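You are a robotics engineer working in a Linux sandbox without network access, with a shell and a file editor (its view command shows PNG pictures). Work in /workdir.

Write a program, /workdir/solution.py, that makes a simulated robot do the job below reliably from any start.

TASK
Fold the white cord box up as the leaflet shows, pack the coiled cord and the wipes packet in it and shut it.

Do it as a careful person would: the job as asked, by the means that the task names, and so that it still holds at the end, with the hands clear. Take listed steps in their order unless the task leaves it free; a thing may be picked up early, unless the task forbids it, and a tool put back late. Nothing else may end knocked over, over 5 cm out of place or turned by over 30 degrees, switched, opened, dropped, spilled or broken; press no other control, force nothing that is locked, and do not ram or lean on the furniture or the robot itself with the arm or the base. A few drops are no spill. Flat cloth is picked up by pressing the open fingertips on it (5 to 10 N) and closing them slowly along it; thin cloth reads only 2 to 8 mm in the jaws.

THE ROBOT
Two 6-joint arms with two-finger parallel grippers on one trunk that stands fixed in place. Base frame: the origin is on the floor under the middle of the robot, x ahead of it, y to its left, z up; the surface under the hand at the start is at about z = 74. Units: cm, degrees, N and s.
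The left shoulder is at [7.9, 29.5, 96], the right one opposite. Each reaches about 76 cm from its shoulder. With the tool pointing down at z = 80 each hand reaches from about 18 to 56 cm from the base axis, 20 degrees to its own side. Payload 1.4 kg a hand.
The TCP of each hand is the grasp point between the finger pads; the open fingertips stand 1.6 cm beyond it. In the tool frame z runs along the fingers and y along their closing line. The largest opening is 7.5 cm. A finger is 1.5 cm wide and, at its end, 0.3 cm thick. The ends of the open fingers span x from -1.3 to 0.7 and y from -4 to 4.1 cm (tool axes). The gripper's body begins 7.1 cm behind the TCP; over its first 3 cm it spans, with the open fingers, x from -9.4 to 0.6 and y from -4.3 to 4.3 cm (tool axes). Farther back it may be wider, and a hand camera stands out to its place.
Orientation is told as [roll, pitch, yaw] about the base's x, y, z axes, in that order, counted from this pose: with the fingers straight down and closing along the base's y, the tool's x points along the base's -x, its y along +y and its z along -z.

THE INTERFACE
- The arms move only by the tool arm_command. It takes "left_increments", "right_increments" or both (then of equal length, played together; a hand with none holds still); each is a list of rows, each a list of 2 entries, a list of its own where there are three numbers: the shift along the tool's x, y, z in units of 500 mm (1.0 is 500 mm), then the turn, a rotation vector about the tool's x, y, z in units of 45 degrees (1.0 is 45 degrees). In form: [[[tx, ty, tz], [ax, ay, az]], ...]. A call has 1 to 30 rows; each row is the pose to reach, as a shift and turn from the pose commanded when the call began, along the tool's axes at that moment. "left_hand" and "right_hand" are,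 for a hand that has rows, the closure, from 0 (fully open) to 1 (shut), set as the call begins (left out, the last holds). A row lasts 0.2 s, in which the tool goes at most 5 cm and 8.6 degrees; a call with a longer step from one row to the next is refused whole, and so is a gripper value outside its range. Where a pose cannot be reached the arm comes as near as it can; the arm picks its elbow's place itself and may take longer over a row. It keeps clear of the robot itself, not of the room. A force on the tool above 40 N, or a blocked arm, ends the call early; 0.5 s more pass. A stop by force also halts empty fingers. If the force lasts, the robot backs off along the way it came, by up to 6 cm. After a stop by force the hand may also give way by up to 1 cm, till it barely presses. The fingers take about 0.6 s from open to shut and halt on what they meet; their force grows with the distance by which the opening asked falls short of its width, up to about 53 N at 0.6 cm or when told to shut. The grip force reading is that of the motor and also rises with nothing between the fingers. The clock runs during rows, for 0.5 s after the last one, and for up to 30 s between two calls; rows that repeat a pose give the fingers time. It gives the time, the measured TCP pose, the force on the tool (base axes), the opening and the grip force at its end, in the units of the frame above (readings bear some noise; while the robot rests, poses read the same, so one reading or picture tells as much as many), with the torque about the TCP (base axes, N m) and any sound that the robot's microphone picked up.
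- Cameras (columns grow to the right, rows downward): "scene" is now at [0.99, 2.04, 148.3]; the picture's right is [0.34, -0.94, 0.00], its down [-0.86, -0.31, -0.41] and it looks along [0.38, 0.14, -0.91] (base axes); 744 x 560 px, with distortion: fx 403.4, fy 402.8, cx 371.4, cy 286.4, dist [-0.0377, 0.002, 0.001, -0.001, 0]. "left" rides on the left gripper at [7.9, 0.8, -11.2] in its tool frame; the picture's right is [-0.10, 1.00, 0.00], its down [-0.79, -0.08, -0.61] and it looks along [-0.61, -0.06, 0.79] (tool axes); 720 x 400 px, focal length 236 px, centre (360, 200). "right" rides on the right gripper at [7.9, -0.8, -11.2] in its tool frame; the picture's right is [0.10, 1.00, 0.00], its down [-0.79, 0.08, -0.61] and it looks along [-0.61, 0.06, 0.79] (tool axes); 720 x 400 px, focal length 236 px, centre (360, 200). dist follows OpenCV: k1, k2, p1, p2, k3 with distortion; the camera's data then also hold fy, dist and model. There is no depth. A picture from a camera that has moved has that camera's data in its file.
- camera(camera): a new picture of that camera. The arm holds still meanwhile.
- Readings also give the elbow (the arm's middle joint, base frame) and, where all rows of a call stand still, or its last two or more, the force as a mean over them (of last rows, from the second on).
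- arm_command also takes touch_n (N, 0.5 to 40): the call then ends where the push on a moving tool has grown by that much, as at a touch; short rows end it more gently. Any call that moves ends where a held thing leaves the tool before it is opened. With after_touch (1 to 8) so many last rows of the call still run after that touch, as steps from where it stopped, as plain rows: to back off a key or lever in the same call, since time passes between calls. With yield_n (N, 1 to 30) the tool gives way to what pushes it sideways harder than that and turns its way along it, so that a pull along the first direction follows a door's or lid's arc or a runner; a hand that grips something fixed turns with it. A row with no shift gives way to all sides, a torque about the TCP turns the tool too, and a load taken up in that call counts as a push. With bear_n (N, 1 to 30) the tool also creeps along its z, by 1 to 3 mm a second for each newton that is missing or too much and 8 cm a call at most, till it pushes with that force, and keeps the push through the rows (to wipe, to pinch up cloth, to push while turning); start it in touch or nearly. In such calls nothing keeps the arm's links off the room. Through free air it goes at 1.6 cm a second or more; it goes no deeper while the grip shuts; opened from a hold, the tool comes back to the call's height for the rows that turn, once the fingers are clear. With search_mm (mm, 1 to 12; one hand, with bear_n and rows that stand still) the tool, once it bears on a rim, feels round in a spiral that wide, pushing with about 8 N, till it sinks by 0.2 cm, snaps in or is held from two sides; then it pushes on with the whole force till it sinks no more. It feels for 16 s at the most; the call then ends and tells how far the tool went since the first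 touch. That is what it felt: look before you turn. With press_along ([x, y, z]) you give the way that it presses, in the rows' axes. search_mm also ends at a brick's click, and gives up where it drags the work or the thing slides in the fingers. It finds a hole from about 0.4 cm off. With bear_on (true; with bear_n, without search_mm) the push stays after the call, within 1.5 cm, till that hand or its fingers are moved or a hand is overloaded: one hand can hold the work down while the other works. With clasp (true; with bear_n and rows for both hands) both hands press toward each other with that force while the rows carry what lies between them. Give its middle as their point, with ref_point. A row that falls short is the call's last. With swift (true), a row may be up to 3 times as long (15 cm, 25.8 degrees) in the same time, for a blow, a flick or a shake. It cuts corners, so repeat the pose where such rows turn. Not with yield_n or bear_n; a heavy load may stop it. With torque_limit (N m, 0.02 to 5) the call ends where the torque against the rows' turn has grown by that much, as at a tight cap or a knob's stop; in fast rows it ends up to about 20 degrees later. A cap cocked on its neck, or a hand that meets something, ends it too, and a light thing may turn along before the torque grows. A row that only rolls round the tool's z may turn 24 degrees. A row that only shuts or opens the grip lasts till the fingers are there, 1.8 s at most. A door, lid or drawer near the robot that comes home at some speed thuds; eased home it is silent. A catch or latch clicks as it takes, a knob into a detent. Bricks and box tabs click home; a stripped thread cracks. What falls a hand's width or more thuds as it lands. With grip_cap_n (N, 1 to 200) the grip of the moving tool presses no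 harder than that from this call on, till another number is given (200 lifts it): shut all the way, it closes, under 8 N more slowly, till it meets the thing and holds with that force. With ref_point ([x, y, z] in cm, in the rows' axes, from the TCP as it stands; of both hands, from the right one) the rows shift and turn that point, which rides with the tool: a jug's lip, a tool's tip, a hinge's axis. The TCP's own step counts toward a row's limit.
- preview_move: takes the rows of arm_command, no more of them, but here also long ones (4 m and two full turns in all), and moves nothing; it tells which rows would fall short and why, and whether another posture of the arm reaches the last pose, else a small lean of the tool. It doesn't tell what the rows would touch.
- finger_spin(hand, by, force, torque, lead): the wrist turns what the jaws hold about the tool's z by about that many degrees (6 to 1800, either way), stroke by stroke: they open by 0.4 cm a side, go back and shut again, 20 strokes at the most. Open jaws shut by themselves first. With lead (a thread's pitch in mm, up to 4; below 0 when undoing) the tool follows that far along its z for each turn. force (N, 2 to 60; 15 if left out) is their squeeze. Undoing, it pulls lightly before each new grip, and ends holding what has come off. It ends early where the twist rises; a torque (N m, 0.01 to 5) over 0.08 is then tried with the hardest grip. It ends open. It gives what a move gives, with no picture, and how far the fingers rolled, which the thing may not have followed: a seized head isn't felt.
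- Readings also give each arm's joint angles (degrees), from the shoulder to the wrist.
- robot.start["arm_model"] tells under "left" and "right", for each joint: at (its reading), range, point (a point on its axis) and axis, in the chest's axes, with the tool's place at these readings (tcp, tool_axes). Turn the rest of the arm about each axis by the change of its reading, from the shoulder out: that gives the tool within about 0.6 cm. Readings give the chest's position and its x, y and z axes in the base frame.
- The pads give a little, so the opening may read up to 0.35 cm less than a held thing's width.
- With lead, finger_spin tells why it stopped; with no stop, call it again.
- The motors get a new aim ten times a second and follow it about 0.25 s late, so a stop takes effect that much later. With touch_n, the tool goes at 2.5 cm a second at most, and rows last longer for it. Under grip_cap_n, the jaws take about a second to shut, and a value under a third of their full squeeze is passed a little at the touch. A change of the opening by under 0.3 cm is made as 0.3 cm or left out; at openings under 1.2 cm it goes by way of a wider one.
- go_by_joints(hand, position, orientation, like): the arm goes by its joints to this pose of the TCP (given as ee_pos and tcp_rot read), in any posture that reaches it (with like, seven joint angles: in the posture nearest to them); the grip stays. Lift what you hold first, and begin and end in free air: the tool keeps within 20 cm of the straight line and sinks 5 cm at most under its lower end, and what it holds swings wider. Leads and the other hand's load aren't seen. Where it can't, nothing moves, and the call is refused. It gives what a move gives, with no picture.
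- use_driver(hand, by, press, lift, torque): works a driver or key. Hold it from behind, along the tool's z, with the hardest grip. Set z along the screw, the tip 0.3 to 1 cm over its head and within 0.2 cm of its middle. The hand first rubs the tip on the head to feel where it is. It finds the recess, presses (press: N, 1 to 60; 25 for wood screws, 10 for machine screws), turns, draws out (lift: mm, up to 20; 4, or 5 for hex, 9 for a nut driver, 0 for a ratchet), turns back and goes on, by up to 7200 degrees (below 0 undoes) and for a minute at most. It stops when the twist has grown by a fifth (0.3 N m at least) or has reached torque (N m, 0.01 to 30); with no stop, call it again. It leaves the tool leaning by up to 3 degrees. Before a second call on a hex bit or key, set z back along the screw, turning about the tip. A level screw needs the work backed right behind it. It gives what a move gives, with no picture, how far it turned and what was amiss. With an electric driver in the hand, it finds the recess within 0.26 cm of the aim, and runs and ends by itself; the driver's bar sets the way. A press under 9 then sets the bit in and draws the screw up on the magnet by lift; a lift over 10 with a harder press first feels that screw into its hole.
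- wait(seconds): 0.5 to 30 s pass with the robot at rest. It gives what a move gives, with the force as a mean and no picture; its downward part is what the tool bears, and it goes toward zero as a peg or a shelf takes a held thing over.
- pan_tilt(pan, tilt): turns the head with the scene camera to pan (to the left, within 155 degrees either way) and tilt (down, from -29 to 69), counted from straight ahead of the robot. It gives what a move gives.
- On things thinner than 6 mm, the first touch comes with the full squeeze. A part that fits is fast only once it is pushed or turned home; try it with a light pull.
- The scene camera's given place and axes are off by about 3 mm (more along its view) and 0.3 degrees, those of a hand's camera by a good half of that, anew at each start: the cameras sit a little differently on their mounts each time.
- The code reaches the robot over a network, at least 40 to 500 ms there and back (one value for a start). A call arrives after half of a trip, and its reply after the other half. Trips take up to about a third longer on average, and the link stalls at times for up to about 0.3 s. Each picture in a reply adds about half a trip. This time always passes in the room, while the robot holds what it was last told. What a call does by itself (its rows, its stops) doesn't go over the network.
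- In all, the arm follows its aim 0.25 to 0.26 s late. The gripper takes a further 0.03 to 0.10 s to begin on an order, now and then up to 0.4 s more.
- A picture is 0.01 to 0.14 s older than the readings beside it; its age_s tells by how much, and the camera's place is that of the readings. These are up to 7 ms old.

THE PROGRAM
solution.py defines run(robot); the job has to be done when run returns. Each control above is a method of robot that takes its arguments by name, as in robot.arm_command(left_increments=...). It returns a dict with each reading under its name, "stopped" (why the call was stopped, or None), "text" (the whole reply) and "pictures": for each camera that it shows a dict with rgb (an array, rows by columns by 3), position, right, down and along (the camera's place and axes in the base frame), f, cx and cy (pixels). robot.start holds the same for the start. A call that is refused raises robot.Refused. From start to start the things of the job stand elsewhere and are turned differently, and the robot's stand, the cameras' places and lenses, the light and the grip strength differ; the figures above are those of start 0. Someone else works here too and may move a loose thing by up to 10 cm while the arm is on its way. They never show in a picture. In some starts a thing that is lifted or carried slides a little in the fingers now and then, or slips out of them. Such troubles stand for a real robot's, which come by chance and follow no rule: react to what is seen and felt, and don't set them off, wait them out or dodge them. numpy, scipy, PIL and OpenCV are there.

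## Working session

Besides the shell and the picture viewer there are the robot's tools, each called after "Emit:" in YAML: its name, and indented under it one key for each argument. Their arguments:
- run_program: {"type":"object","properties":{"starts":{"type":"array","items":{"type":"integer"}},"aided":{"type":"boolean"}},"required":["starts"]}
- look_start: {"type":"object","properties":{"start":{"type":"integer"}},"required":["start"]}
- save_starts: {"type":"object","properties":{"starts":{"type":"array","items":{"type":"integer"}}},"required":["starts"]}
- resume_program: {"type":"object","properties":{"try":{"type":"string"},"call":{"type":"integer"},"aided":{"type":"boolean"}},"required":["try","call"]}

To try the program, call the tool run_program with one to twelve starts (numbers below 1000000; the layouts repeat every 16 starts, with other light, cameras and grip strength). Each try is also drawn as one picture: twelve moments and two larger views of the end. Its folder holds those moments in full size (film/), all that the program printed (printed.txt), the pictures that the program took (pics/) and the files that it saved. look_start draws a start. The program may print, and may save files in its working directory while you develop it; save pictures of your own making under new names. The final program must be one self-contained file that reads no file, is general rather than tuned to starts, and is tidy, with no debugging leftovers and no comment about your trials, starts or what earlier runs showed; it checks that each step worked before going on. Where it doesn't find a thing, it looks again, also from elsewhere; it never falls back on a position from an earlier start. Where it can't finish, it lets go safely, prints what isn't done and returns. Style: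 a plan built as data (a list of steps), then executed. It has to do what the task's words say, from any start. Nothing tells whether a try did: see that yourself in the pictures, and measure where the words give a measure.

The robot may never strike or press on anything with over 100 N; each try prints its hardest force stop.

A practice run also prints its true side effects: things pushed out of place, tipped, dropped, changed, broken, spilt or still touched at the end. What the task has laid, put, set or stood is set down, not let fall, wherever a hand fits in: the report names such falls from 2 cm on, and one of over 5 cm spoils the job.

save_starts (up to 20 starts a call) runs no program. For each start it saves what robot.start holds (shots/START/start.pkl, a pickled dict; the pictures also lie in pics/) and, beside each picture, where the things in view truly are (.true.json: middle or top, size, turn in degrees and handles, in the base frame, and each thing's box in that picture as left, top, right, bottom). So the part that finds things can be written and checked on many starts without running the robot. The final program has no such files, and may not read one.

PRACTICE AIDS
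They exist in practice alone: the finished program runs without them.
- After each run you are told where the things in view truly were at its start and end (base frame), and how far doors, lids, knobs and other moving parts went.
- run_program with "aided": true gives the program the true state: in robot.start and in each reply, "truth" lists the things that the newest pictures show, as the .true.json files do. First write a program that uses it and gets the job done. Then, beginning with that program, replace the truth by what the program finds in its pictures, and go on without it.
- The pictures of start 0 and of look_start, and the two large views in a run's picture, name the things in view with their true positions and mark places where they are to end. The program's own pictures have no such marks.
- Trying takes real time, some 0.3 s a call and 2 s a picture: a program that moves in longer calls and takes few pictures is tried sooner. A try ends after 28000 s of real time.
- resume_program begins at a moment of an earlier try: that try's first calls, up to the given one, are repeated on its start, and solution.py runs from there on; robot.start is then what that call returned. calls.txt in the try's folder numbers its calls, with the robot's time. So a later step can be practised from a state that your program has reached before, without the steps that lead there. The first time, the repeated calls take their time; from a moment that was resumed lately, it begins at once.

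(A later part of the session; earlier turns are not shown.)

```bash
cd /workdir && cat src/g_fold.py
```

```text
# ---------------------------------------------------------------- folding

SIDE_UPRIGHT = 86                           # degrees, of a side while it is pinched
CREASING = 12                               # seconds for which a fold is held, so that it takes a set
ROLLED = {"left side": 89, "right side": 89, "front wall": 89, "wall top": 82, "inner wall": 97}
ROLL = ("front wall", "wall top", "inner wall")
LID = ("back wall", "lid", "lid flap")
FLOOR_HOLD = (-1.5, 0.2, lean(-32), 20)     # of the left hand, between the back ears and the wall that is rolled
TUCKED, SHUT = 171, 177                     # degrees that the back wall and the lid make together


class Folder(Hands):
    """The leaflet's steps. Card springs back, so each fold is taken well past its final angle."""

    def fold_side(self, side):
        name, other = side + " side", OTHER[side]
        self.guesses = [{name: 0}, {name: 40}, {name: 80}]
        if self.angles.get(name, 0) < 25:
            self.hold(other, *((4.0, 7.9, lean(), 13, 3) if other + " side" in self.angles else (4.5, 12.8, lean(-10), 14)))
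            self.pry_side(side)
            self.hold_at_once(other, 0, 2, lean(-20), 20)
        else:
            self.hold(other, 0, 2, lean(-20), 20)
            self.go(side, ((0, 16, 8), lean(-30)), ((0, 15, 1.2), lean(-55)), grips={side: 0})

        def at(angle, force):
            v, w = polar(3.3, angle) + polar(0.45, angle - 90)
            return (0, 8.42 + v, max(0.15 + w, 0.3)), lean(-55 + angle / 15), (0, *polar(force, angle + 90))
        self.go(side, *[at(angle, 5) for angle in steps(15, 145, 10)], step=0.6)
        self.rig.wait(CREASING)
        self.go(side, *[at(angle, 0) for angle in steps(135, 55, 10)], step=0.8)
        self.confirm(name, 66, 96)

    def pry_side(self, side):
        """Lift the side's cut edge by friction, and turn a fingertip in under it."""
        u, v, push, slant = 4.0, 13.1, (0, -8, 0), turn((0, 0, 1), -20)

        def corner(tip, rotation, push=NO_PUSH):
            return tip, rotation, push, FAR_CORNER
        self.go(side, corner((u, v + 1.5, 7), slant @ DOWN), corner((u, v + 1, 2), slant @ DOWN), grips={side: 0})
        self.rig.settle(side)
        self.go(side, corner((u, v + 0.6, 0), slant @ DOWN, (0, 0, -2)), corner((u, v, 0), slant @ DOWN, (0, -8, -2)),
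                corner((u, v, 2), slant @ DOWN, push), step=0.4)
        self.go(side, *[corner((u, v, 2), rotation, push) for rotation in (
            slant @ lean(0, -30), slant @ lean(-36, -30), lean(-36, -30), lean(-50, -30))], swing=3)
        self.go(side, corner((u - 2, v - 0.5, 1.8), lean(-56, -25), (0, -6, 0)),
                corner((u - 5, v - 1.5, 1.3), lean(-60, -10), (0, -4, 0)),
                ((0, v - 2.3, 1.0), lean(-60), (0, -3, 0)), ((1, v - 2.3, 1.0), lean(-60)), step=0.4, swing=3)

    def fold_ear(self, wall, end):
        name, ahead, outward = "%s %s ear" % (wall, end), 1 if end == "back" else -1, SIGN[wall]
        side, flipped = wall if end == "back" else "right", name == "right front ear"

        def at(angle, hand_angle=0):
            """The tool pose that pinches the ear from above. Flipped, the fingers' sloping edges face its hinge."""
            hand_angle = max(angle, hand_angle)
            axes, panel = (self.box @ panel_poses({wall + " side": SIDE_UPRIGHT, name: a})[name] for a in (hand_angle, angle))
            radial, upward = ahead * axes[:3, 0], outward * axes[:3, 1]
            tilt = 5 if flipped else np.interp(hand_angle, (100, 160), (0, 15))
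            rotation = np.c_[-radial, np.cross(upward, radial), -upward] @ turn((0, 1, 0), tilt) @ turn((0, 0, 1), 180 * flipped)
            return finger_pose(apply(panel, (ahead * 10.1, outward * (10.7 if flipped else 10.1), CARD / 2)), rotation)
        now = self.measure(name) if name in self.angles else 0
        self.hold(OTHER[side], *((16, 6.5, lean(-25)) if end == "back" else (0, 15, lean(-20))), 16)
        first = self.first_reachable(side, now + np.arange(0, 60, 3), lambda a: (up(6) @ at(now, a), at(now, a), at(a)))
        self.follow(side, [self.within_reach(side, up(6) @ at(60)), up(6) @ at(now, first)], grips={side: 5}, step=4, swing=8)
        self.follow(side, [at(now, first)])
        self.rig.settle(side)
        self.follow(side, [at(first)], grips={side: 0}, step=0.4, rest=3, grip_cap_n=200)
        self.rig.grip(side, 0)
        self.angles[name] = now
        self.check_pinch(side, name)
        self.follow(side, [at(angle) for angle in steps(first, 120, 8)])
        last = self.first_reachable(side, range(165, 120, -3), lambda a: [at(a)])
        self.follow(side, [at(angle) for angle in steps(120, last, 8)], rest=10)
        self.check_pinch(side, name)
        self.follow(side, [at(angle) for angle in steps(last, 93 if end == "back" else 84, 8)])
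        self.rig.grip(side, 2.5)
        self.angles[name] = 91
        self.confirm(name, 78, 102)

    def side_grip(self, u, flipped=False):
        """The tool's pose, in the box frame, that pinches the standing right side."""
        panel = panel_poses({"right side": SIDE_UPRIGHT})["right side"]
        along, upward = panel[:3, 0], -panel[:3, 1]
        rotation = np.c_[-along, np.cross(upward, along), -upward] @ turn((0, 0, 1), 180 * flipped) @ turn((0, 1, 0), -15)
        return finger_pose(apply(panel, (u, -10.4, CARD / 2)), rotation)

    def front_grip(self, height=2.0):
        """The same for the rolled front wall."""
        return finger_pose((-5.95, 0, height), lean(0, 0, -90))

    def reach_under_front(self):
        """Tip the tray by its far side, so that a fingertip can slip under the flat front wall."""
        self.go("right", ((2, 19, 8), lean(-30)), ((2, 19, 2.5), lean(-52)), grips={"right": 0})
        grip = self.side_grip(2.0, flipped=True)
        self.take_wall("left", grip, 3.5, 200)
        tilts = [self.box @ hinge_pose(np.array([0, 8.42, 0]), (1, 0, 0), -angle) @ grip for angle in steps(0, 16, 4)]
        self.follow("left", [self.within_reach("left", tilt) for tilt in tilts])
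        self.go("right", ((2, 17, 1.0), lean(-52)), ((2, 14, 1.0), lean(-52)), step=1.0)
        self.follow("left", [self.within_reach("left", tilt) for tilt in tilts[:0:-1]])
        self.rig.grip("left", 3)

    def press_wall(self, limit, *states):
        for state in states:
            self.rig.press_to("right", *self.rolling(*state), limit=limit, within=0.3)

    def rolling(self, *angles):
        """The pose with the leading fingertip on the inner wall, and an opening at which the other clears the front wall."""
        u, _, w = apply(panel_poses(dict(zip(ROLL, angles)))["inner wall"], (-15.1, 0, -0.1))
        opening = 6.75 + u if angles[2] > 20 else 5.8
        return self.spot("right", (0, -u, w - 0.3 * min(1, angles[2] / 12)), lean(-3), NO_PUSH, (0, -opening / 2 - 0.1, 0)).pose, opening

    def raise_front_wall(self):
        side = "right"

        def rising(angle):
            y, w = polar(8.6, angle) + polar(0.4, angle - 90)
            return (0, 6.27 + y, 0.15 + w), lean(np.interp(angle, (15, 60, 85), (-50, -32, -5))), (0, *polar(2, angle + 90))
        self.reach_under_front()
        self.hold_at_once("left", *FLOOR_HOLD)
        expect(self.measure("front wall") > 3, "the fingertip is not under the front wall")
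        self.go(side, *[rising(angle) for angle in steps(15, 83, 8)], step=0.8)
        self.rig.move({side: [Spot(self.rolling(82, 5, 5)[0], self.rig.arms[side].push)]}, {side: 5.8}, step=0.8)
        self.press_wall(10, (92, 15, 10), (93, 30, 12))

    def roll_over_ears(self):
        side = "right"
        self.press_wall(10, (94, 44, 12), (94, 58, 12))
        # The wall pushes the ears in and wedges between them. Drawing it out frees them, and creases its top.
        for _ in range(3):
            self.press_wall(10, (86, 72, 12), (76, 84, 12), (66, 94, 12), (56, 104, 12))
            self.rig.wait(CREASING)
            self.follow(side, [self.rolling(*state)[0] for state in ((58, 85, 8), (62, 58, 3), (72, 56, 3), (80, 56, 3))], step=0.6)
            self.press_wall(18, (83, 66, 8), (83, 80, 12), (84, 92, 14))
            if self.press_inner_wall_down():
                return
        raise Failure("the inner wall does not go down")

    def press_inner_wall_down(self):
        self.press_wall(18, (86, 92, 26), (87, 92, 40), (88, 92, 54), (88, 92, 66))
        self.rig.wait(2)
        self.curled = self.rig.tip_error("right")[2] < 0.8
        return self.curled

    def right_curled_wall(self):
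        """The wall has sprung back with its inner part curled: stand it up with the trailing fingertip."""
        def trailing(y, w, roll, opening):
            return self.spot("right", (0, y, w), lean(roll), NO_PUSH, (0, opening / 2, 0)).pose, opening
        self.follow("right", [trailing(11.5, 10, -20, 7.5)[0], trailing(10.8, 2.4, -20, 7.5)[0]], grips={"right": 7.5})
        for state in ((8.6, 3, -28, 7.5), (6.2, 3.7, -36, 7.5), (6.3, 3.7, -36, 6.6), (6.3, 3.7, -36, 5.7), (6.3, 3.7, -36, 4.9),
                      (6.5, 3.7, -20, 4.3), (6.8, 3.5, -3, 4.1)):
            self.rig.press_to("right", *trailing(*state), limit=12, within=0.3)
        expect(self.press_inner_wall_down(), "the inner wall does not go down")

    def roll_front_wall(self):
        """Ends with the right hand's fingers astride the rolled wall."""
        side = "right"
        if self.curled:
            self.hold("left", *FLOOR_HOLD)
            self.right_curled_wall()
        else:
            if self.angles.get("front wall", 0) < 25:
                self.raise_front_wall()
            else:
                self.hold("left", *FLOOR_HOLD)
                self.go(side, ((0, 17, 12), lean(-3)), ((0, 17, 7.3), lean(-3)), grips={side: 5.8})
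            self.roll_over_ears()
        self.ease(side)
        self.rig.move({"left": [Spot(self.rig.target["left"], (0, 0, -9))]})
        self.follow("left", [self.within_reach("left", self.rig.target["left"] @ back(8))])
        self.aside("left")
        for opening in (2.1, 1.4):
            self.rig.press_to(side, self.spot(side, (0, 6.45 - opening / 2, 1.7), lean()).pose, opening, limit=6, within=0.3)

    def click_tabs(self):
        """Stroke down the rolled wall in a light pinch, which draws its tabs over their slots and into them."""
        side, high, low = "right", self.box @ self.front_grip(2.0), self.box @ self.front_grip(1.1)
        for _ in range(8):
            self.follow(side, [high])
            if self.rig.grip(side, 0, grip_cap_n=10) > 1:
                self.rig.grip(side, 0, grip_cap_n=200)
            self.rig.move({side: [Spot(high, (0, 0, -8)), Spot(low, (0, 0, -18))]}, {side: 0}, step=0.3, rest=2, grip_cap_n=10)
            self.ease(side)
            self.rig.grip(side, 2, grip_cap_n=200)
            if self.rig.clicks >= 2:
                break
        self.rig.grip(side, 4)
        expect(self.rig.clicks >= 2, "the tabs have not clicked")

    def close_front(self):
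        self.guesses = [dict(zip(ROLL, angles)) for angles in ((0, 0, 0), (10, 5, 4), (50, 0, 0), (56, 30, 2), (56, 58, 2 + 33 * self.curled))] + [ROLLED]
        if self.rig.clicks < 2:
            if self.angles.get("front wall", 0) < 83:
                self.roll_front_wall()
            else:
                self.take_wall("right", self.front_grip(), 4, 10)
            self.click_tabs()
        self.locked = {**ROLLED, "left front ear": 90, "right front ear": 90}
        self.angles.update(self.locked)
        self.aside()

    def push_ear_in(self, wall):
        """A back ear that stands out over the back wall's crease would jam the wall."""
        side, x, rotation = "left", -4 * SIGN[wall], lean(-20, 0, 40)
        self.hold("right", -1.5, -0.8, lean(-28), 20)
        self.go(side, ((x, 9, 8), rotation), ((x, 9, 2), rotation), grips={side: 0})
        self.go(side, ((x, 3.3, 2), rotation), step=0.6, rest=5)
        self.go(side, ((x, 8, 2), rotation), step=0.6)
        self.angles[wall + " back ear"] = 88
        self.aside()
        self.locate()

    def raise_lid(self):
        side, grip = "left", self.front_grip()
        self.guesses = [{"back wall": angle, "lid": 0} for angle in (0, 20, 32, 44)] + [{"back wall": 5, "lid": 4}]
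        for wall in HANDS * 2:
            if self.angles[wall + " back ear"] < 83 and self.angles.get("back wall", 0) < 10:
                self.push_ear_in(wall)
        self.go(side, ((0, 30, 8), lean(-30)), ((0, 29, 2.5), lean(-50)), grips={side: 0})
        if self.angles.get("back wall", 0) < 10:
            self.take_wall("right", grip, 4, 20)
            tilts = [self.box @ hinge_pose(np.array([-6.4, 0, 0]), (0, 1, 0), -angle) @ grip for angle in steps(0, 10, 3)]
            self.follow("right", tilts)
            self.go(side, ((0, 27, 1.0), lean(-50)), ((0, 24, 1.0), lean(-50)), step=1.0)
            self.follow("right", tilts[:0:-1])
            self.rig.grip("right", 3.5, grip_cap_n=200)
        self.hold_at_once("right", -1.5, -1, lean(-20), 20)

        def rising(angle, force):
            y, w = polar(17.6, angle) + polar(0.4, angle - 90)
            return (0, 6.23 + y, 0.15 + w), lean(np.interp(angle, (10, 60, 95), (-50, -45, -35))), (0, *polar(force, angle + 90))
        self.go(side, *[rising(angle, 1.5) for angle in steps(8, 97, 5)], step=1.2)
        self.rig.wait(CREASING)
        self.go(side, *[rising(angle, 0) for angle in steps(92, 38, 5)], step=1.2)
        self.go(side, ((0, 26, 12), lean(-45)))
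        self.confirm("back wall", 33, 60)
        self.locked.update({"left back ear": 90, "right back ear": 90})

    def fold_wing(self, wall):
        side, name, outward = "left", wall + " lid wing", SIGN[wall]
        now = self.measure(name) if name in self.angles else 0
        self.hold("right", -1.5, -0.8, lean(-28), 20)
        rest, lid = self.angles["back wall"], self.angles.get("lid", 0)

        def at(angle, back_wall=65, hand_angle=0):
            """The tool pose that pinches the wing from the lid's free edge."""
            hand_angle = max(angle, hand_angle)
            axes, panel = (self.box @ panel_poses({"back wall": back_wall, "lid": lid, name: a})[name] for a in (hand_angle, angle))
            radial, upward = outward * axes[:3, 1], axes[:3, 0]
            rotation = np.c_[-radial, np.cross(upward, radial), -upward] @ turn((0, 1, 0), np.interp(hand_angle, (100, 160), (0, 12)))
            return finger_pose(apply(panel, (18.6, outward * 10.4, CARD / 2)), rotation)
        first = self.first_reachable(side, now + np.arange(0, 60, 3),
                                     lambda a: (at(now, rest, a) @ back(7), at(now, rest, a), at(a, rest)))
        self.follow(side, [at(now, rest, 70) @ back(9), at(now, rest, first) @ back(7)], grips={side: 6.5})
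        for distance in (4, 2, 0):
            self.follow(side, [at(now, rest, first) @ back(distance)], step=1)
            self.rig.settle(side, within=0.3)
        self.follow(side, [at(first, rest)], grips={side: 0}, step=0.4, rest=3, grip_cap_n=200)
        self.rig.grip(side, 0)
        self.angles[name] = now
        self.check_pinch(side, name)
        self.follow(side, [at(angle, np.interp(angle, (first, max(first, 90)), (rest, 65))) for angle in steps(first, 120, 8)])
        last = self.first_reachable(side, range(156, 120, -3), lambda a: [at(a)])
        self.follow(side, [at(angle) for angle in steps(120, last, 8)])
        self.rig.wait(CREASING)
        self.check_pinch(side, name)
        self.follow(side, [at(angle, np.interp(angle, (90, last), (rest, 65))) for angle in steps(last, 90, 8)])
        self.rig.grip(side, 3)
        self.withdraw(side, 8)
        self.angles[name] = 88
        self.confirm(name, 82, 104)

    def fold_flap(self):
        """The flap is creased only lightly: its spring against the front wall is what keeps the lid shut."""
        side, name = "left", "lid flap"
        self.hold("right", -1.5, -0.8, lean(-28), 20)
        rest, now = self.angles["back wall"], self.angles.get(name, 0)

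        def at(angle, back_wall):
            panel = self.box @ panel_poses({"back wall": back_wall, name: angle})[name]
            upward, across = panel[:3, 0], panel[:3, 1]
            return finger_pose(apply(panel, (23.9, 0, CARD / 2)), np.c_[across, np.cross(across, upward), -upward])
        self.follow(side, [self.within_reach(side, at(30, rest) @ back(8)), at(now, rest) @ back(5), at(now, rest)], grips={side: 5})
        self.rig.settle(side)
        self.rig.grip(side, 0, grip_cap_n=200)
        self.check_pinch(side, name)
        self.angles[name] = 30
        lowered = self.first_reachable(side, range(26, 8, -2), lambda back_wall: [at(102, back_wall + 2)])
        self.follow(side, [at(40, 40), at(80, 32), at(102, lowered)], step=1, swing=4, rest=5)
        self.check_pinch(side, name)
        self.follow(side, [at(80, 32), at(58, rest)], step=1, swing=4)
        self.rig.grip(side, 3)
        self.withdraw(side, 5)
        self.angles[name] = 55
        self.confirm("back wall", 30, 60)

    def tuck_flap(self):
        """Bring the lid down between the open fingers, which bend the flap in behind the front wall."""
        side = "left"
        self.approach({"right": [self.grip_at("right", (-3.5, 7, 9), lean(-58))]}, 0)
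        self.go("right", ((-3.5, 5.85, 6), lean(-58)))
        self.rig.settle("right", within=0.15)
        self.go("right", ((-3.5, 5.85, 5.1), lean(-58)), ((-3.5, 5.85, 5.1), lean(-58), (0, 0, -8)), step=0.4)
        rest = np.array([self.angles.get(name, 0) for name in LID])

        def at(angles, on_flap=3.1, on_lid=2.9, gap=-0.35):
            """The pose and the opening that put a fingertip this far from the flap's crease on either side of it."""
            poses = panel_poses(dict(zip(LID, np.maximum(angles, rest))))
            leading = apply(poses["lid flap"], (22.5 + on_flap, 0, -gap))
            across = apply(poses["lid"], (22.5 - on_lid, 0, 0)) - leading
            roll, opening = max(-50, np.degrees(np.arctan2(across[2], across[0]))), np.linalg.norm(across)
            return self.spot(side, (0, leading[0], leading[2]), lean(roll), NO_PUSH, (0, -opening / 2, 0)).pose, opening

        def lowering(angle, roll, opening):
            """The trailing fingertip on the lid, and the leading one over the front wall."""
            u, _, w = apply(panel_poses({"back wall": 87, "lid": angle})["lid"], (17.3, 0, 0))
            return self.spot(side, (0, u, w), lean(roll), NO_PUSH, (0, opening / 2, 0)).pose, opening
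        self.follow(side, [at(rest, 1.6, gap=gap)[0] for gap in (2.2, 1)], grips={side: 4.2})
        self.rig.settle(side, within=0.3)
        self.follow(side, [at((angle, 0, 0), 1.6)[0] for angle in steps(rest[0], 76, 8)], step=0.8)
        for state in (((88, 7, 58), 1.6), ((90, 16, 62), 1.7), ((90, 18, 70),), ((90, 20, 86),), ((90, 26, 100),), ((90, 36, 104),),
                      ((90, 48, 106), 3.1, 3.2), ((89, 56, 110), 3.1, 3.5), ((88, 64, 112), 3.1, 4.1),
                      ((87, 70, 112), 3.1, 4.7), ((87, 76, 110), 3.1, 5.4), ((87, 80, 104), 2.1, 5.6)):
            self.rig.press_to(side, *at(*state), limit=10, within=0.25)
        for state in ((84, 2, 6.2), (89, -5, 6.6)):
            self.rig.press_to(side, *lowering(*state), limit=12, within=0.25)
        self.withdraw("right", 8)
        self.aside("right")
        self.aside()
        self.locate()
        expect(self.angles["back wall"] + self.angles["lid"] > TUCKED, "the flap has not gone in")

    def shut_lid(self):
        side = "left"
        self.guesses = [dict(zip(LID, angles)) for angles in ((88, 93, 86), (87, 87, 90), (85, 76, 90), *product((45, 55), (0, 20, 45), (60,)))]
        if self.angles["back wall"] + self.angles.get("lid", 0) < TUCKED:
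            self.tuck_flap()
        self.go(side, ((0, -2.5, 9), lean(-10)), grips={side: 0})
        self.rig.settle(side)
        for height in (6.5, 5.6, 4.8):
            self.rig.press_to(side, self.spot(side, (0, -2.8, height), lean(-10)).pose, 0, limit=12, within=0.15)
        self.rig.wait(CREASING)
        self.aside()
        self.rig.wait(3)
        self.locate()
        expect(self.angles["back wall"] + self.angles["lid"] > SHUT, "the lid stands open")
```

```bash
cd /workdir && cat src/f_job.py src/x_dev.py
```

```text
# ---------------------------------------------------------------- moving about the box
# Spots are written for the left hand, in a frame at the box whose first axis points away from the robot;
# for the right hand they are mirrored.

OTHER = {"left": "right", "right": "left"}
ASIDE = {side: pose((30, 35 * SIGN[side], 100), DOWN) for side in HANDS}
HEAD_TURNS = ((3, 60), (20, 65), (-14, 65))
FAR_CORNER = (-0.6, -0.17, 0)               # of the shut fingertips, in tool axes
NO_PUSH = (0, 0, 0)
ELBOW_BENT = 40                             # degrees; a straighter arm is hard to steer


def lean(roll=0, pitch=0, yaw=0):
    """Fingers down, then yawed, pitched (below 0: pointing ahead) and rolled (below 0: pointing inward)."""
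    return turn((1, 0, 0), roll) @ turn((0, 1, 0), pitch) @ turn((0, 0, 1), yaw) @ DOWN


def mirror(side):
    return np.diag([1.0, SIGN[side], 1.0, 1.0])


def back(distance):
    """In tool axes, a step back along the fingers."""
    return pose((0, 0, -distance))


def tip_height(tool):
    return apply(tool, (0, 0, TIP))[2] - TABLE_Z


def polar(radius, degrees):
    return radius * np.array([np.cos(np.radians(degrees)), np.sin(np.radians(degrees))])


def steps(first, last, spacing):
    return np.linspace(first, last, int(np.ceil(abs(last - first) / spacing)) + 1)


def expect(condition, otherwise):
    if not condition:
        raise Failure(otherwise)


class Hands:
    """Keeps track of the box, and moves the hands about it."""

    def __init__(self, robot):
        self.rig = Rig(robot)
        self.box = None
        self.angles = {}                    # of the folds made so far
        self.guesses = []                   # other angles that the step in hand may have left
        self.locked = {}                    # the angles that can no longer change
        self.curled = False                 # whether the inner wall has been bent, which pictures hardly show
        self.view = None

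    def locate(self):
        """Find the box near where it was, else anywhere, else with the head turned."""
        for head in HEAD_TURNS:
            self.view = view = self.rig.scene_view(head)
            shapes = [{**self.angles, **guess, **self.locked} for guess in [{}] + self.guesses]
            if self.box is None:
                found = search_box(view, {}, (38, 5), range(-180, 180, 6))
            else:
                yaws = heading(self.box) + np.arange(-90, 91, 6)
                found = (best_of(track_box(view, self.box, shape, self.locked) for shape in shapes)
                         or best_of(search_box(view, shape, self.box[:2, 3], yaws, self.locked) for shape in shapes))
            if found:
                _, self.box, self.angles = found
                return
        raise Failure("the box is not to be seen")

    def measure(self, name):
        """The angle of a fold in the last picture."""
        self.angles[name] = scan_fold(self.view, self.box, self.angles, name)
        return self.angles[name]

    def confirm(self, name, low, high):
        """With the hands aside, see that a fold rests between two angles."""
        self.aside()
        self.locate()
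        angle = self.angles.get(name, 0)
        expect(low <= angle <= high or low <= self.measure(name) <= high, "the %s rests at %.0f degrees" % (name, angle))

    @property
    def frame(self):
        return self.box @ flat_pose(0, 0, -90 if "left back ear" in self.angles and heading(self.box) > 45 else 0)

    def spot(self, side, tip, rotation, push=NO_PUSH, offset=(0, 0, 0)):
        frame = self.frame @ mirror(side)
        return Spot(frame @ finger_pose(tip, rotation, offset) @ mirror(side), frame[:3, :3] @ push)

    def grip_at(self, side, tip, rotation):
        """The same, as a tool pose in the box frame."""
        return inverse(self.box) @ self.spot(side, tip, rotation).pose

    def go(self, side, *way, **options):
        """way: (tip, rotation[, push[, offset]]) for each spot."""
        self.rig.move({side: [self.spot(side, *spot) for spot in way]}, **options)

    def follow(self, side, tools, **options):
        self.rig.move({side: [Spot(tool) for tool in tools]}, **options)

    def reachable(self, side, *tools):
        arm = self.rig.arms[side]
        return all(miss < 0.1 and q[2] > ELBOW_BENT and arm.clearance(q) > self.rig.berth
                   for q, miss in (arm.joints_for(tool, arm.aim) for tool in tools))

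    def leant(self, side, tool, most):
        """The pose, leant about the fingertips toward the shoulder or away from the stand till it is in reach; or None."""
        tip = apply(tool, (0, 0, TIP))
        axes = np.cross(tip - self.rig.arms[side].points[0], (0, 0, 1)), (0, 1, 0)
        tools = (hinge_pose(tip, axis, angle) @ tool for angle in np.arange(0, most + 1, 2) for axis in axes)
        return next((tool for tool in tools if self.reachable(side, tool)), None)

    def within_reach(self, side, tool):
        leant = self.leant(side, tool, 40)
        expect(leant is not None, "the %s arm cannot reach %s" % (side, np.round(tool[:3, 3])))
        return leant

    def first_reachable(self, side, angles, tools):
        """The first of these angles for which the hand can reach all of tools(angle)."""
        angle = next((angle for angle in angles if self.reachable(side, *tools(angle))), None)
        expect(angle is not None, "the %s arm cannot follow the fold" % side)
        return angle

    def ease(self, side):
        if self.rig.arms[side].push.any():
            self.follow(side, [self.rig.target[side]])

    def retreat(self, side, tools):
        """Stop pushing, and go by these poses as far as the arm reaches."""
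        self.ease(side)
        tools = list(takewhile(lambda tool: tool is not None, (self.leant(side, tool, 40) for tool in tools)))
        if tools:
            self.follow(side, tools, step=2)

    def rise(self, side, height=8):
        """Go straight up till the fingertips are this high over the table."""
        tool = self.rig.target[side]
        self.retreat(side, [up(lift) @ tool for lift in steps(0, max(0, height - tip_height(tool)), 2)[1:]])

    def withdraw(self, side, distance):
        """Draw the fingers back along themselves."""
        self.retreat(side, [self.rig.target[side] @ back(length) for length in steps(0, distance, 2)[1:]])

    def free_height(self, side):
        """At which the fingertips pass over all that lies between the box and the hand's place aside."""
        return 19 if side == "left" and self.angles.get("back wall", 0) > 15 else 8

    def come_over(self, side, tool, **options):
        """Come from aside till the hand is some way above this pose."""
        heights = max(self.free_height(side), tip_height(tool) + 7), tip_height(tool) + 7
        tools = [self.within_reach(side, up(height - tip_height(tool)) @ tool) for height in heights]
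        self.follow(side, tools, step=3, swing=8, **options)

    def aside(self, *sides):
        """Take these hands, or both, out of the way and out of the picture."""
        sides = [side for side in sides or HANDS if not np.allclose(self.rig.target[side], ASIDE[side])]
        for side in sides:
            self.rise(side, self.free_height(side))
        if sides:
            self.rig.move({side: [Spot(ASIDE[side])] for side in sides}, step=4, swing=8)

    def approach(self, ways, opening):
        """Go by poses in the box frame, one list a hand, and see that the box has not been moved meanwhile."""
        self.rig.move({side: [Spot(self.within_reach(side, self.box @ tool)) for tool in way] for side, way in ways.items()},
                      {side: opening for side in ways}, step=4, swing=8)
        before = self.box
        self.locate()
        expect(close_to(before, self.box, 1.5, 5), "the box has been moved")

    def hold(self, side, u, v, rotation, force, inward=0):
        """Press the card to the table with the shut fingertips, and see where the box is then."""
        self.approach({side: [up(7.7) @ self.grip_at(side, (u, v, 0.3), rotation)]}, 0)
        self.hold_at_once(side, u, v, rotation, force, inward)

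    def hold_at_once(self, side, u, v, rotation, force, inward=0):
        """The same without a look beforehand, for a box that lies aslant on the other hand's fingertips."""
        spot = self.spot(side, (u, v, 0.3), rotation, (0, -inward, -force))
        tool = self.within_reach(side, spot.pose)
        self.rise(side)
        self.follow(side, [self.within_reach(side, up(height) @ tool) for height in (7.7, 1.7)], grips={side: 0})
        self.rig.move({side: [Spot(up(-0.1) @ tool), Spot(tool, (0, 0, -force)), Spot(tool, spot.push)]}, step=0.5)
        self.locate()

    def take_wall(self, side, grip, opening, force):
        """Come down on a standing wall and pinch it. grip: the tool's pose in the box frame."""
        self.approach({side: [up(6) @ grip]}, opening)
        self.follow(side, [self.box @ grip])
        self.rig.settle(side)
        self.rig.grip(side, 0, grip_cap_n=force)
        self.check_pinch(side, "wall")

    def check_pinch(self, side, name):
        expect(0.08 < self.rig.arms[side].width < 1.5, "the %s is not between the fingers" % name)


# ======== DEV
import pickle, time, sys, traceback
np.set_printoptions(precision=2, suppress=True, linewidth=200)
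SHORT={'left side':'Ls','right side':'Rs','left front ear':'Lf','right front ear':'Rf','left back ear':'Lb','right back ear':'Rb','front wall':'F','wall top':'T','inner wall':'I','back wall':'B','lid':'D','left lid wing':'Lw','right lid wing':'Rw','lid flap':'P'}
DEV={'job':None,'truth':None,'step':-1,'t0':time.time()}
LOG=open('log.txt','w',buffering=1)
def log(*a): print(*a,file=LOG)
_print=print
def print(*a,**k):
    _print(*a,**k)
    if 'file' not in k: _print('##',*a,file=LOG)
def truth_box(truth):
    T={t['name'][15:]:t for t in truth if t['name'].startswith('white cord box')}
    a=[];b=[]
    for n,p in (('left side',(0,8.42)),('right side',(0,-8.42)),('front wall',(-6.27,0)),('back wall',(6.23,0))):
        if n in T: a.append(p);b.append(T[n]['pivot'][:2])
    a.append((0,0));b.append(T['']['centre'][:2])
    a=np.array(a);b=np.array(b);A=a-a.mean(0);B=b-b.mean(0)
    yaw=np.degrees(np.arctan2((A[:,0]*B[:,1]-A[:,1]*B[:,0]).sum(),(A*B).sum()))
    c=b.mean(0)-turn((0,0,1),yaw)[:2,:2]@a.mean(0)
    return c[0],c[1],yaw
def told(things=False):
    tr=DEV['truth'];s=''
    if tr:
        T={t['name'][15:]:t for t in tr if t['name'].startswith('white cord box')}
        s+=' '.join('%s%.0f'%(SHORT[n],T[n]['now']) for n in SHORT if n in T and abs(T[n]['now'])>1.5)
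        if '' in T: s+=' | %.1f %.1f %.1f y%.1f t%s'%(*T['']['centre'],truth_box(tr)[2],T['']['tilt'])
        if things:
            for t in tr:
                if t['name'] in('coiled cord','wipes packet'): s+=' %s(%.1f %.1f %.1f y%.0f t%s)'%(t['name'][0].upper(),*t['centre'],t['yaw'],t['tilt'])
    return s
def where():
    f=sys._getframe(2);out=[]
    while f:
        if isinstance(f.f_locals.get('self'),Hands) and f.f_code.co_name[0]!='<' and f.f_code.co_name not in('go','follow'): out.append('%s:%d'%(f.f_code.co_name,f.f_lineno))
        f=f.f_back
    return '>'.join(x if i==len(out[:3])-1 or i==0 else x.split(':')[0] for i,x in enumerate(out[:3][::-1]))
class Counted:
    def __init__(s,robot,n=0): s.r=robot;s.n=n;s.start=robot.start;s.Refused=robot.Refused
    def __getattr__(s,k):
        f=getattr(s.r,k)
        def g(**kw):
            r=f(**kw);s.n+=1
            if r.get('truth'): DEV['truth']=r['truth']
            DEV['sides']=[h for h in HANDS if h+'_increments' in kw];DEV['kind']=k
            for l in re.findall('heard.*',r['text']): log('   SOUND',s.n,l[:100]);DEV.setdefault('sounds',[]).append((s.n,l[7:40]))
            if 'out of reach' in r['text']: log('   SHORT',s.n,r['text'][:1500].replace('\n',' / '),'SENT',{h:a.sent.round(1) for h,a in DEV['job'].rig.arms.items()})
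            if r.get('stopped'): log('   STOP',s.n,r['stopped'][:150])
            return r
        return g
_take=Rig.take
def take(self,reply):
    r=_take(self,reply);job=DEV['job']
    if job is not None and job.box is not None and DEV['kind']=='arm_command':
        s='';w=where()
        for h in DEV['sides']:
            a=self.arms[h];F=job.frame@mirror(h);t=np.linalg.inv(F)@a.true_pose()@[0,0,TIP,1];e=F[:3,:3].T@self.tip_error(h);p=F[:3,:3].T@a.push
            s+=' %s(%.1f %.1f %.1f) e(%.1f %.1f %.1f) p(%.0f %.0f %.0f) w%.2f'%(h[0],*t[:3],*e,*p,a.width)
        log(self.robot.n,w,s,'|',told('pack' in w or 'pick' in w or 'put_down' in w))
    return r
Rig.take=take
_locate=Hands.locate
def locate(self):
    _locate(self)
    log(self.rig.robot.n,'LOC %.1f %.1f y%.1f'%(*self.box[:2,3],heading(self.box)),' '.join('%s%.0f'%(SHORT[n],self.angles[n]) for n in SHORT if n in self.angles),'||',told(True))
Hands.locate=locate
_sight=Rig.sight
def sight(self,side,box,angles):
    a=self.arms[side];g=a.seen_pose(a.q,a.play,a.error);ok=_sight(self,side,box,angles)
    if ok:
        d=inverse(g)@a.sightings[-1][2];e=inverse(a.seen_pose(a.q,a.play,a.error))@a.sightings[-1][2]
        log(self.robot.n,'SIGHT',side,to_rotvec(d[:3,:3]).round(1),d[:3,3].round(2),'after',to_rotvec(e[:3,:3]).round(1),e[:3,3].round(2))
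    else: log(self.robot.n,'SIGHT',side,'failed')
    return ok
Rig.sight=sight
_spot=Job.spot_thing
def spot_thing(self,name,view,lift=0.0):
    f=_spot(self,name,view,lift)
    if view is not self.view or f is None or lift: log(self.rig.robot.n,'THING',name,None if f is None else '%.1f %.1f y%.0f'%(*f[:2,3],heading(f)),'||',told(True).split('|')[-1])
    return f
Job.spot_thing=spot_thing
def save(job,index):
    r=job.rig
    st=dict(n=r.robot.n,index=index,arms={s:a.__dict__ for s,a in r.arms.items()},rig={k:v for k,v in r.__dict__.items() if k not in('arms','robot')},
            job={k:v for k,v in job.__dict__.items() if k not in('rig','view','table')},table=job.table and job.table.__dict__)
    pickle.dump(st,open('ck_%02d.pkl'%index,'wb'))
_attempt=attempt
def attempt(job,*step):
    i=[p[0] for p in PLAN].index(step[0]) if step[0] in [p[0] for p in PLAN] else 99
    log('==== step',i,step[0],'call',job.rig.robot.n,'t %.0f'%(time.time()-DEV['t0']))
    if i>=STOP: raise SystemExit
    ok=_attempt(job,*step)
    log('==== end',i,ok,told(True))
    if ok: save(job,i+1)
    else:
        DEV['fails']=DEV.get('fails',0)+1;print('  at call',job.rig.robot.n,told());save(job,100+i)
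        if DEV['fails']>=MAXFAIL: raise SystemExit
    return ok
def run(robot):
    if STATE:
        import base64,zlib
        st=pickle.loads(zlib.decompress(base64.b64decode(STATE)))
        job=Job.__new__(Job);job.__dict__.update(st['job']);job.view=None
        job.table=Table.__new__(Table);job.table.__dict__.update(st['table'])
        rig=job.rig=Rig.__new__(Rig);rig.__dict__.update(st['rig']);rig.robot=Counted(robot,st['n']);rig.arms={}
        for s,d in st['arms'].items():
            rig.arms[s]=Arm.__new__(Arm);rig.arms[s].__dict__.update(d)
        if not hasattr(job.table,'verge'):
            t=job.table;t.verge=(MAP[...,0]>t.near)&(MAP[...,0]<t.far)&(MAP[...,1]<t.right+1)&(MAP[...,1]>t.right-8);t.cells=t.cells|t.verge
            job.locked={} if st['index']%100<12 else {**ROLLED,'left front ear':90,'right front ear':90,**({'left back ear':90,'right back ear':90} if st['index']%100>12 else {})}
        job.__dict__.setdefault('curled',False)
        first=st['index']%100;job.places=working_places(job.table)
    else: job=Job(Counted(robot));first=0
    DEV['job']=job
    try:
        if 'exp' in globals(): exp(job,first)
        else: execute(job,PLAN[first:])
    except SystemExit: pass
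    except Exception: print(traceback.format_exc()[-900:])
    print('calls',job.rig.robot.n,told(True),DEV.get('sounds'))
```

Emit:
run_program:
  starts: [44,45,47,48,49,50,51,52,53,56,57,58]
  aided: true

```text
start 44: the program ran to its end; ended at 1076 s after 629 calls; force stops 0; side effects: none; picture: runs/086_start44/film.png
truly, at the start (base frame, cm): white cord box middle [33.0, 5.1, 74.1], turned -98.0 degrees; coiled cord middle [42.6, 23.3, 74.8], turned 98.0 degrees; white cord box inside top [33.1, 5.1, 74.3], turned -98.0 degrees; wipes packet middle [34.7, -21.9, 74.8], turned 41.0 degrees; white cord box right front ear middle [22.7, -4.3, 74.1], turned to -0.0 degrees (shut 90.0, open 0.0); white cord box right side middle [31.5, -5.6, 74.1], turned to 0.0 degrees (shut 90.0, open 0.0); white cord box right back ear middle [40.0, -6.7, 74.1], turned to 0.0 degrees (shut 90.0, open 0.0); white cord box front wall middle [24.4, 6.3, 74.1], turned to -0.0 degrees (shut 90.0, open 0.0); white cord box wall top middle [21.8, 6.7, 74.1], turned to -0.0 degrees (shut 90.0, open 0.0); white cord box inner wall middle [19.2, 7.0, 74.1], turned to -0.0 degrees (shut 90.0, open 0.0); white cord box back wall middle [41.5, 3.9, 74.1], turned to -0.0 degrees (shut 90.0, open 0.0); white cord box right lid wing middle [48.5, -6.9, 74.1], turned to 0.0 degrees (shut 90.0, open 0.0); white cord box left front ear middle [25.7, 17.0, 74.1], turned to -0.0 degrees (shut 90.0, open 0.0); white cord box left side middle [34.5, 15.8, 74.1], turned to 0.0 degrees (shut 90.0, open 0.0); white cord box lid middle [49.5, 2.8, 74.1], turned to -0.0 degrees (shut 90.0, open 0.0); orange patch cord middle [34.3, -36.0, 74.2]
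truly, at the end (base frame, cm): coiled cord middle [36.6, 3.8, 75.1], turned -15.0 degrees; white cord box inside top [33.9, 3.9, 74.3], turned 1.0 degrees; wipes packet middle [29.0, 3.1, 75.1], turned 92.0 degrees; orange patch cord middle [34.3, -36.0, 74.2]; blue patch cord middle [33.9, -45.4, 74.2]; orange plug middle [47.9, -33.6, 74.5], turned -90.0 degrees; orange plug middle [47.9, -38.4, 74.5], turned -90.0 degrees; blue plug middle [47.5, -43.0, 74.5], turned -90.0 degrees; blue plug middle [47.5, -47.8, 74.5], turned -90.0 degrees; white cord box back wall middle [33.7, 10.1, 76.5], turned to 87.4 degrees (shut 90.0, open 0.0); teal plug middle [47.9, -52.4, 74.5], turned -90.0 degrees; white cord box lid middle [33.9, 4.5, 78.7], turned to 94.3 degrees (shut 90.0, open 0.0); light source middle [61.8, -46.0, 78.6], turned -90.0 degrees; white cord box left lid wing middle [25.9, 4.1, 76.9], turned to 88.6 degrees (shut 90.0, open 0.0); white cord box wall top middle [34.0, -2.2, 78.9], turned to 84.9 degrees (shut 90.0, open 0.0); white cord box left side middle [25.5, 3.6, 76.5], turned to 89.5 degrees (shut 90.0, open 0.0)
truly, parts that move: white cord box right front ear turns from 90 (shut) to 0 (open) degrees: -0 at the start, -12.5 to 153 on the way, 89.6 at the end; white cord box right side turns from 90 (shut) to 0 (open) degrees: 0 at the start, 0 to 140.5 on the way, 89.5 at the end; white cord box right back ear turns from 90 (shut) to 0 (open) degrees: 0 at the start, -12.5 to 161.7 on the way, 89.3 at the end; white cord box front wall turns from 90 (shut) to 0 (open) degrees: -0 at the start, -0 to 93.3 on the way, 89.4 at the end; white cord box wall top turns from 90 (shut) to 0 (open) degrees: -0 at the start, -0 to 97.7 on the way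, 84.9 at the end; white cord box inner wall turns from 90 (shut) to 0 (open) degrees: -0 at the start, -0 to 100.7 on the way, 94.2 at the end; white cord box back wall turns from 90 (shut) to 0 (open) degrees: -0 at the start, -9 to 90.5 on the way, 87.4 at the end; white cord box right lid wing turns from 90 (shut) to 0 (open) degrees: 0 at the start, 0 to 150.9 on the way, 88.5 at the end
The box is folded, packed and shut.
calls 629 Ls90 T85 B87 D94 Lw89 C(36.6 3.8 75.1 y-15 t0) W(29.0 3.1 75.1 y92 t0) [(369, 'click, click')]

start 45: the program ran to its end; ended at 1098 s after 649 calls; force stops 0; side effects: none; picture: runs/086_start45/film.png
truly, at the start (base frame, cm): white cord box middle [33.7, -0.2, 74.1], turned -86.0 degrees; coiled cord middle [42.0, 29.0, 74.8], turned -109.0 degrees; white cord box inside top [33.8, -0.2, 74.3], turned -86.0 degrees; wipes packet middle [37.1, -25.8, 74.8], turned 27.0 degrees; white cord box right side middle [34.4, -10.9, 74.1], turned to -0.0 degrees (shut 90.0, open 0.0); white cord box right front ear middle [25.5, -11.5, 74.1], turned to -0.0 degrees (shut 90.0, open 0.0); white cord box right back ear middle [42.9, -10.3, 74.1], turned to 0.0 degrees (shut 90.0, open 0.0); white cord box front wall middle [25.0, -0.8, 74.1], turned to -0.0 degrees (shut 90.0, open 0.0); white cord box wall top middle [22.4, -0.9, 74.1], turned to -0.0 degrees (shut 90.0, open 0.0); white cord box inner wall middle [19.7, -1.1, 74.1], turned to 0.0 degrees (shut 90.0, open 0.0); white cord box back wall middle [42.3, 0.4, 74.1], turned to -0.0 degrees (shut 90.0, open 0.0); white cord box right lid wing middle [51.3, -8.7, 74.1], turned to 0.0 degrees (shut 90.0, open 0.0); white cord box left side middle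 [32.9, 10.6, 74.1], turned to -0.0 degrees (shut 90.0, open 0.0); white cord box left front ear middle [24.1, 10.0, 74.1], turned to -0.0 degrees (shut 90.0, open 0.0); white cord box lid middle [50.3, 0.9, 74.1], turned to -0.0 degrees (shut 90.0, open 0.0); white cord box left back ear middle [41.5, 11.1, 74.1], turned to 0.0 degrees (shut 90.0, open 0.0)
truly, at the end (base frame, cm): coiled cord middle [37.1, 3.8, 75.1], turned 152.0 degrees; white cord box inside top [34.4, 4.1, 74.3], turned 0.0 degrees; wipes packet middle [29.4, 3.4, 75.1], turned 90.0 degrees; orange patch cord middle [29.3, -41.0, 74.2]; orange plug middle [42.9, -38.6, 74.5], turned -90.0 degrees; orange plug middle [42.9, -43.4, 74.5], turned -90.0 degrees; blue patch cord middle [28.9, -50.4, 74.2]; blue plug middle [42.5, -48.0, 74.5], turned -90.0 degrees; blue plug middle [42.5, -52.8, 74.5], turned -90.0 degrees; white cord box back wall middle [34.4, 10.3, 76.5], turned to 87.5 degrees (shut 90.0, open 0.0); teal plug middle [42.9, -57.4, 74.5], turned -90.0 degrees; white cord box lid middle [34.4, 4.6, 78.6], turned to 95.1 degrees (shut 90.0, open 0.0); light source middle [56.8, -51.0, 78.6], turned -90.0 degrees; white cord box left lid wing middle [26.4, 4.4, 76.8], turned to 88.8 degrees (shut 90.0, open 0.0); white cord box left side middle [26.0, 3.9, 76.5], turned to 89.7 degrees (shut 90.0, open 0.0); white cord box wall top middle [34.4, -2.0, 78.9], turned to 82.2 degrees (shut 90.0, open 0.0)
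truly, parts that move: white cord box right side turns from 90 (shut) to 0 (open) degrees: -0 at the start, -0 to 140 on the way, 89.7 at the end; white cord box right front ear turns from 90 (shut) to 0 (open) degrees: -0 at the start, -11.4 to 157.5 on the way, 89.6 at the end; white cord box right back ear turns from 90 (shut) to 0 (open) degrees: 0 at the start, -11.4 to 159.1 on the way, 89.5 at the end; white cord box front wall turns from 90 (shut) to 0 (open) degrees: -0 at the start, -0 to 92.1 on the way, 89.4 at the end; white cord box wall top turns from 90 (shut) to 0 (open) degrees: -0 at the start, -0 to 97.8 on the way, 82.2 at the end; white cord box inner wall turns from 90 (shut) to 0 (open) degrees: 0 at the start, 0 to 108.5 on the way, 96.8 at the end; white cord box back wall turns from 90 (shut) to 0 (open) degrees: -0 at the start, -11.6 to 90.5 on the way, 87.5 at the end; white cord box right lid wing turns from 90 (shut) to 0 (open) degrees: 0 at the start, -0.6 to 150.9 on the way, 88.7 at the end
The box is folded, packed and shut.
calls 649 Ls90 T82 B88 D95 Lw89 C(37.1 3.8 75.1 y152 t0) W(29.4 3.4 75.1 y90 t0) [(368, 'click, click')]

start 47: the program ran to its end; ended at 1109 s after 626 calls; force stops 0; side effects: none; picture: runs/086_start47/film.png
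truly, at the start (base frame, cm): white cord box middle [33.9, 4.4, 74.1], turned -108.0 degrees; coiled cord middle [43.8, 28.3, 74.8], turned -123.0 degrees; white cord box inside top [34.0, 4.4, 74.3], turned -108.0 degrees; wipes packet middle [33.1, -24.5, 74.8], turned 44.0 degrees; white cord box left front ear middle [28.8, 17.4, 74.1], turned to -0.0 degrees (shut 90.0, open 0.0); white cord box right side middle [30.5, -5.8, 74.1], turned to 0.0 degrees (shut 90.0, open 0.0); white cord box left side middle [37.2, 14.7, 74.1], turned to -0.0 degrees (shut 90.0, open 0.0); white cord box front wall middle [25.7, 7.1, 74.1], turned to -0.0 degrees (shut 90.0, open 0.0); white cord box right back ear middle [38.7, -8.5, 74.1], turned to 0.0 degrees (shut 90.0, open 0.0); white cord box wall top middle [23.1, 7.9, 74.1], turned to -0.0 degrees (shut 90.0, open 0.0); white cord box inner wall middle [20.6, 8.7, 74.1], turned to -0.0 degrees (shut 90.0, open 0.0); white cord box right front ear middle [22.1, -3.1, 74.1], turned to -0.0 degrees (shut 90.0, open 0.0); white cord box left back ear middle [45.3, 12.0, 74.1], turned to 0.0 degrees (shut 90.0, open 0.0); white cord box right lid wing middle [47.0, -10.1, 74.1], turned to 0.0 degrees (shut 90.0, open 0.0); white cord box back wall middle [42.1, 1.7, 74.1], turned to -0.0 degrees (shut 90.0, open 0.0); white cord box lid middle [49.8, -0.8, 74.1], turned to -0.0 degrees (shut 90.0, open 0.0)
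truly, at the end (base frame, cm): white cord box middle [33.8, 3.4, 74.1], turned -1.0 degrees; coiled cord middle [36.9, 3.5, 75.1], turned 155.0 degrees; white cord box inside top [33.8, 3.5, 74.3], turned -1.0 degrees; wipes packet middle [28.7, 2.9, 75.1], turned 89.0 degrees; orange patch cord middle [34.3, -41.0, 74.2]; blue patch cord middle [33.9, -50.4, 74.2]; orange plug middle [47.9, -38.6, 74.5], turned -90.0 degrees; orange plug middle [47.9, -43.4, 74.5], turned -90.0 degrees; blue plug middle [47.5, -48.0, 74.5], turned -90.0 degrees; white cord box back wall middle [33.8, 9.7, 76.5], turned to 87.5 degrees (shut 90.0, open 0.0); blue plug middle [47.5, -52.8, 74.5], turned -90.0 degrees; white cord box right back ear middle [39.6, 9.3, 76.5], turned to 89.4 degrees (shut 90.0, open 0.0); white cord box lid middle [33.8, 4.1, 78.5], turned to 95.6 degrees (shut 90.0, open 0.0); teal plug middle [47.9, -57.4, 74.5], turned -90.0 degrees; white cord box left lid wing middle [25.8, 4.0, 76.8], turned to 88.6 degrees (shut 90.0, open 0.0); white cord box wall top middle [33.7, -2.6, 78.9], turned to 84.4 degrees (shut 90.0, open 0.0)
truly, parts that move: white cord box left front ear turns from 90 (shut) to 0 (open) degrees: -0 at the start, -19.8 to 163.3 on the way, 89.6 at the end; white cord box right side turns from 90 (shut) to 0 (open) degrees: 0 at the start, 0 to 139.5 on the way, 89.8 at the end; white cord box left side turns from 90 (shut) to 0 (open) degrees: -0 at the start, -0.2 to 143.2 on the way, 90.1 at the end; white cord box front wall turns from 90 (shut) to 0 (open) degrees: -0 at the start, -0 to 92.3 on the way, 89.4 at the end; white cord box right back ear turns from 90 (shut) to 0 (open) degrees: 0 at the start, -10.5 to 161.8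 on the way, 89.4 at the end; white cord box wall top turns from 90 (shut) to 0 (open) degrees: -0 at the start, -0 to 98 on the way, 84.4 at the end; white cord box inner wall turns from 90 (shut) to 0 (open) degrees: -0 at the start, -0 to 106.2 on the way, 94.7 at the end; white cord box right front ear turns from 90 (shut) to 0 (open) degrees: -0 at the start, -10.5 to 153.7 on the way, 89.6 at the end
The box is folded, packed and shut.
calls 626 Rb89 T84 B88 D96 Lw89 | 33.8 3.4 74.1 y90.0 t0 C(36.9 3.5 75.1 y155 t0) W(28.7 2.9 75.1 y89 t0) [(366, 'click, click')]

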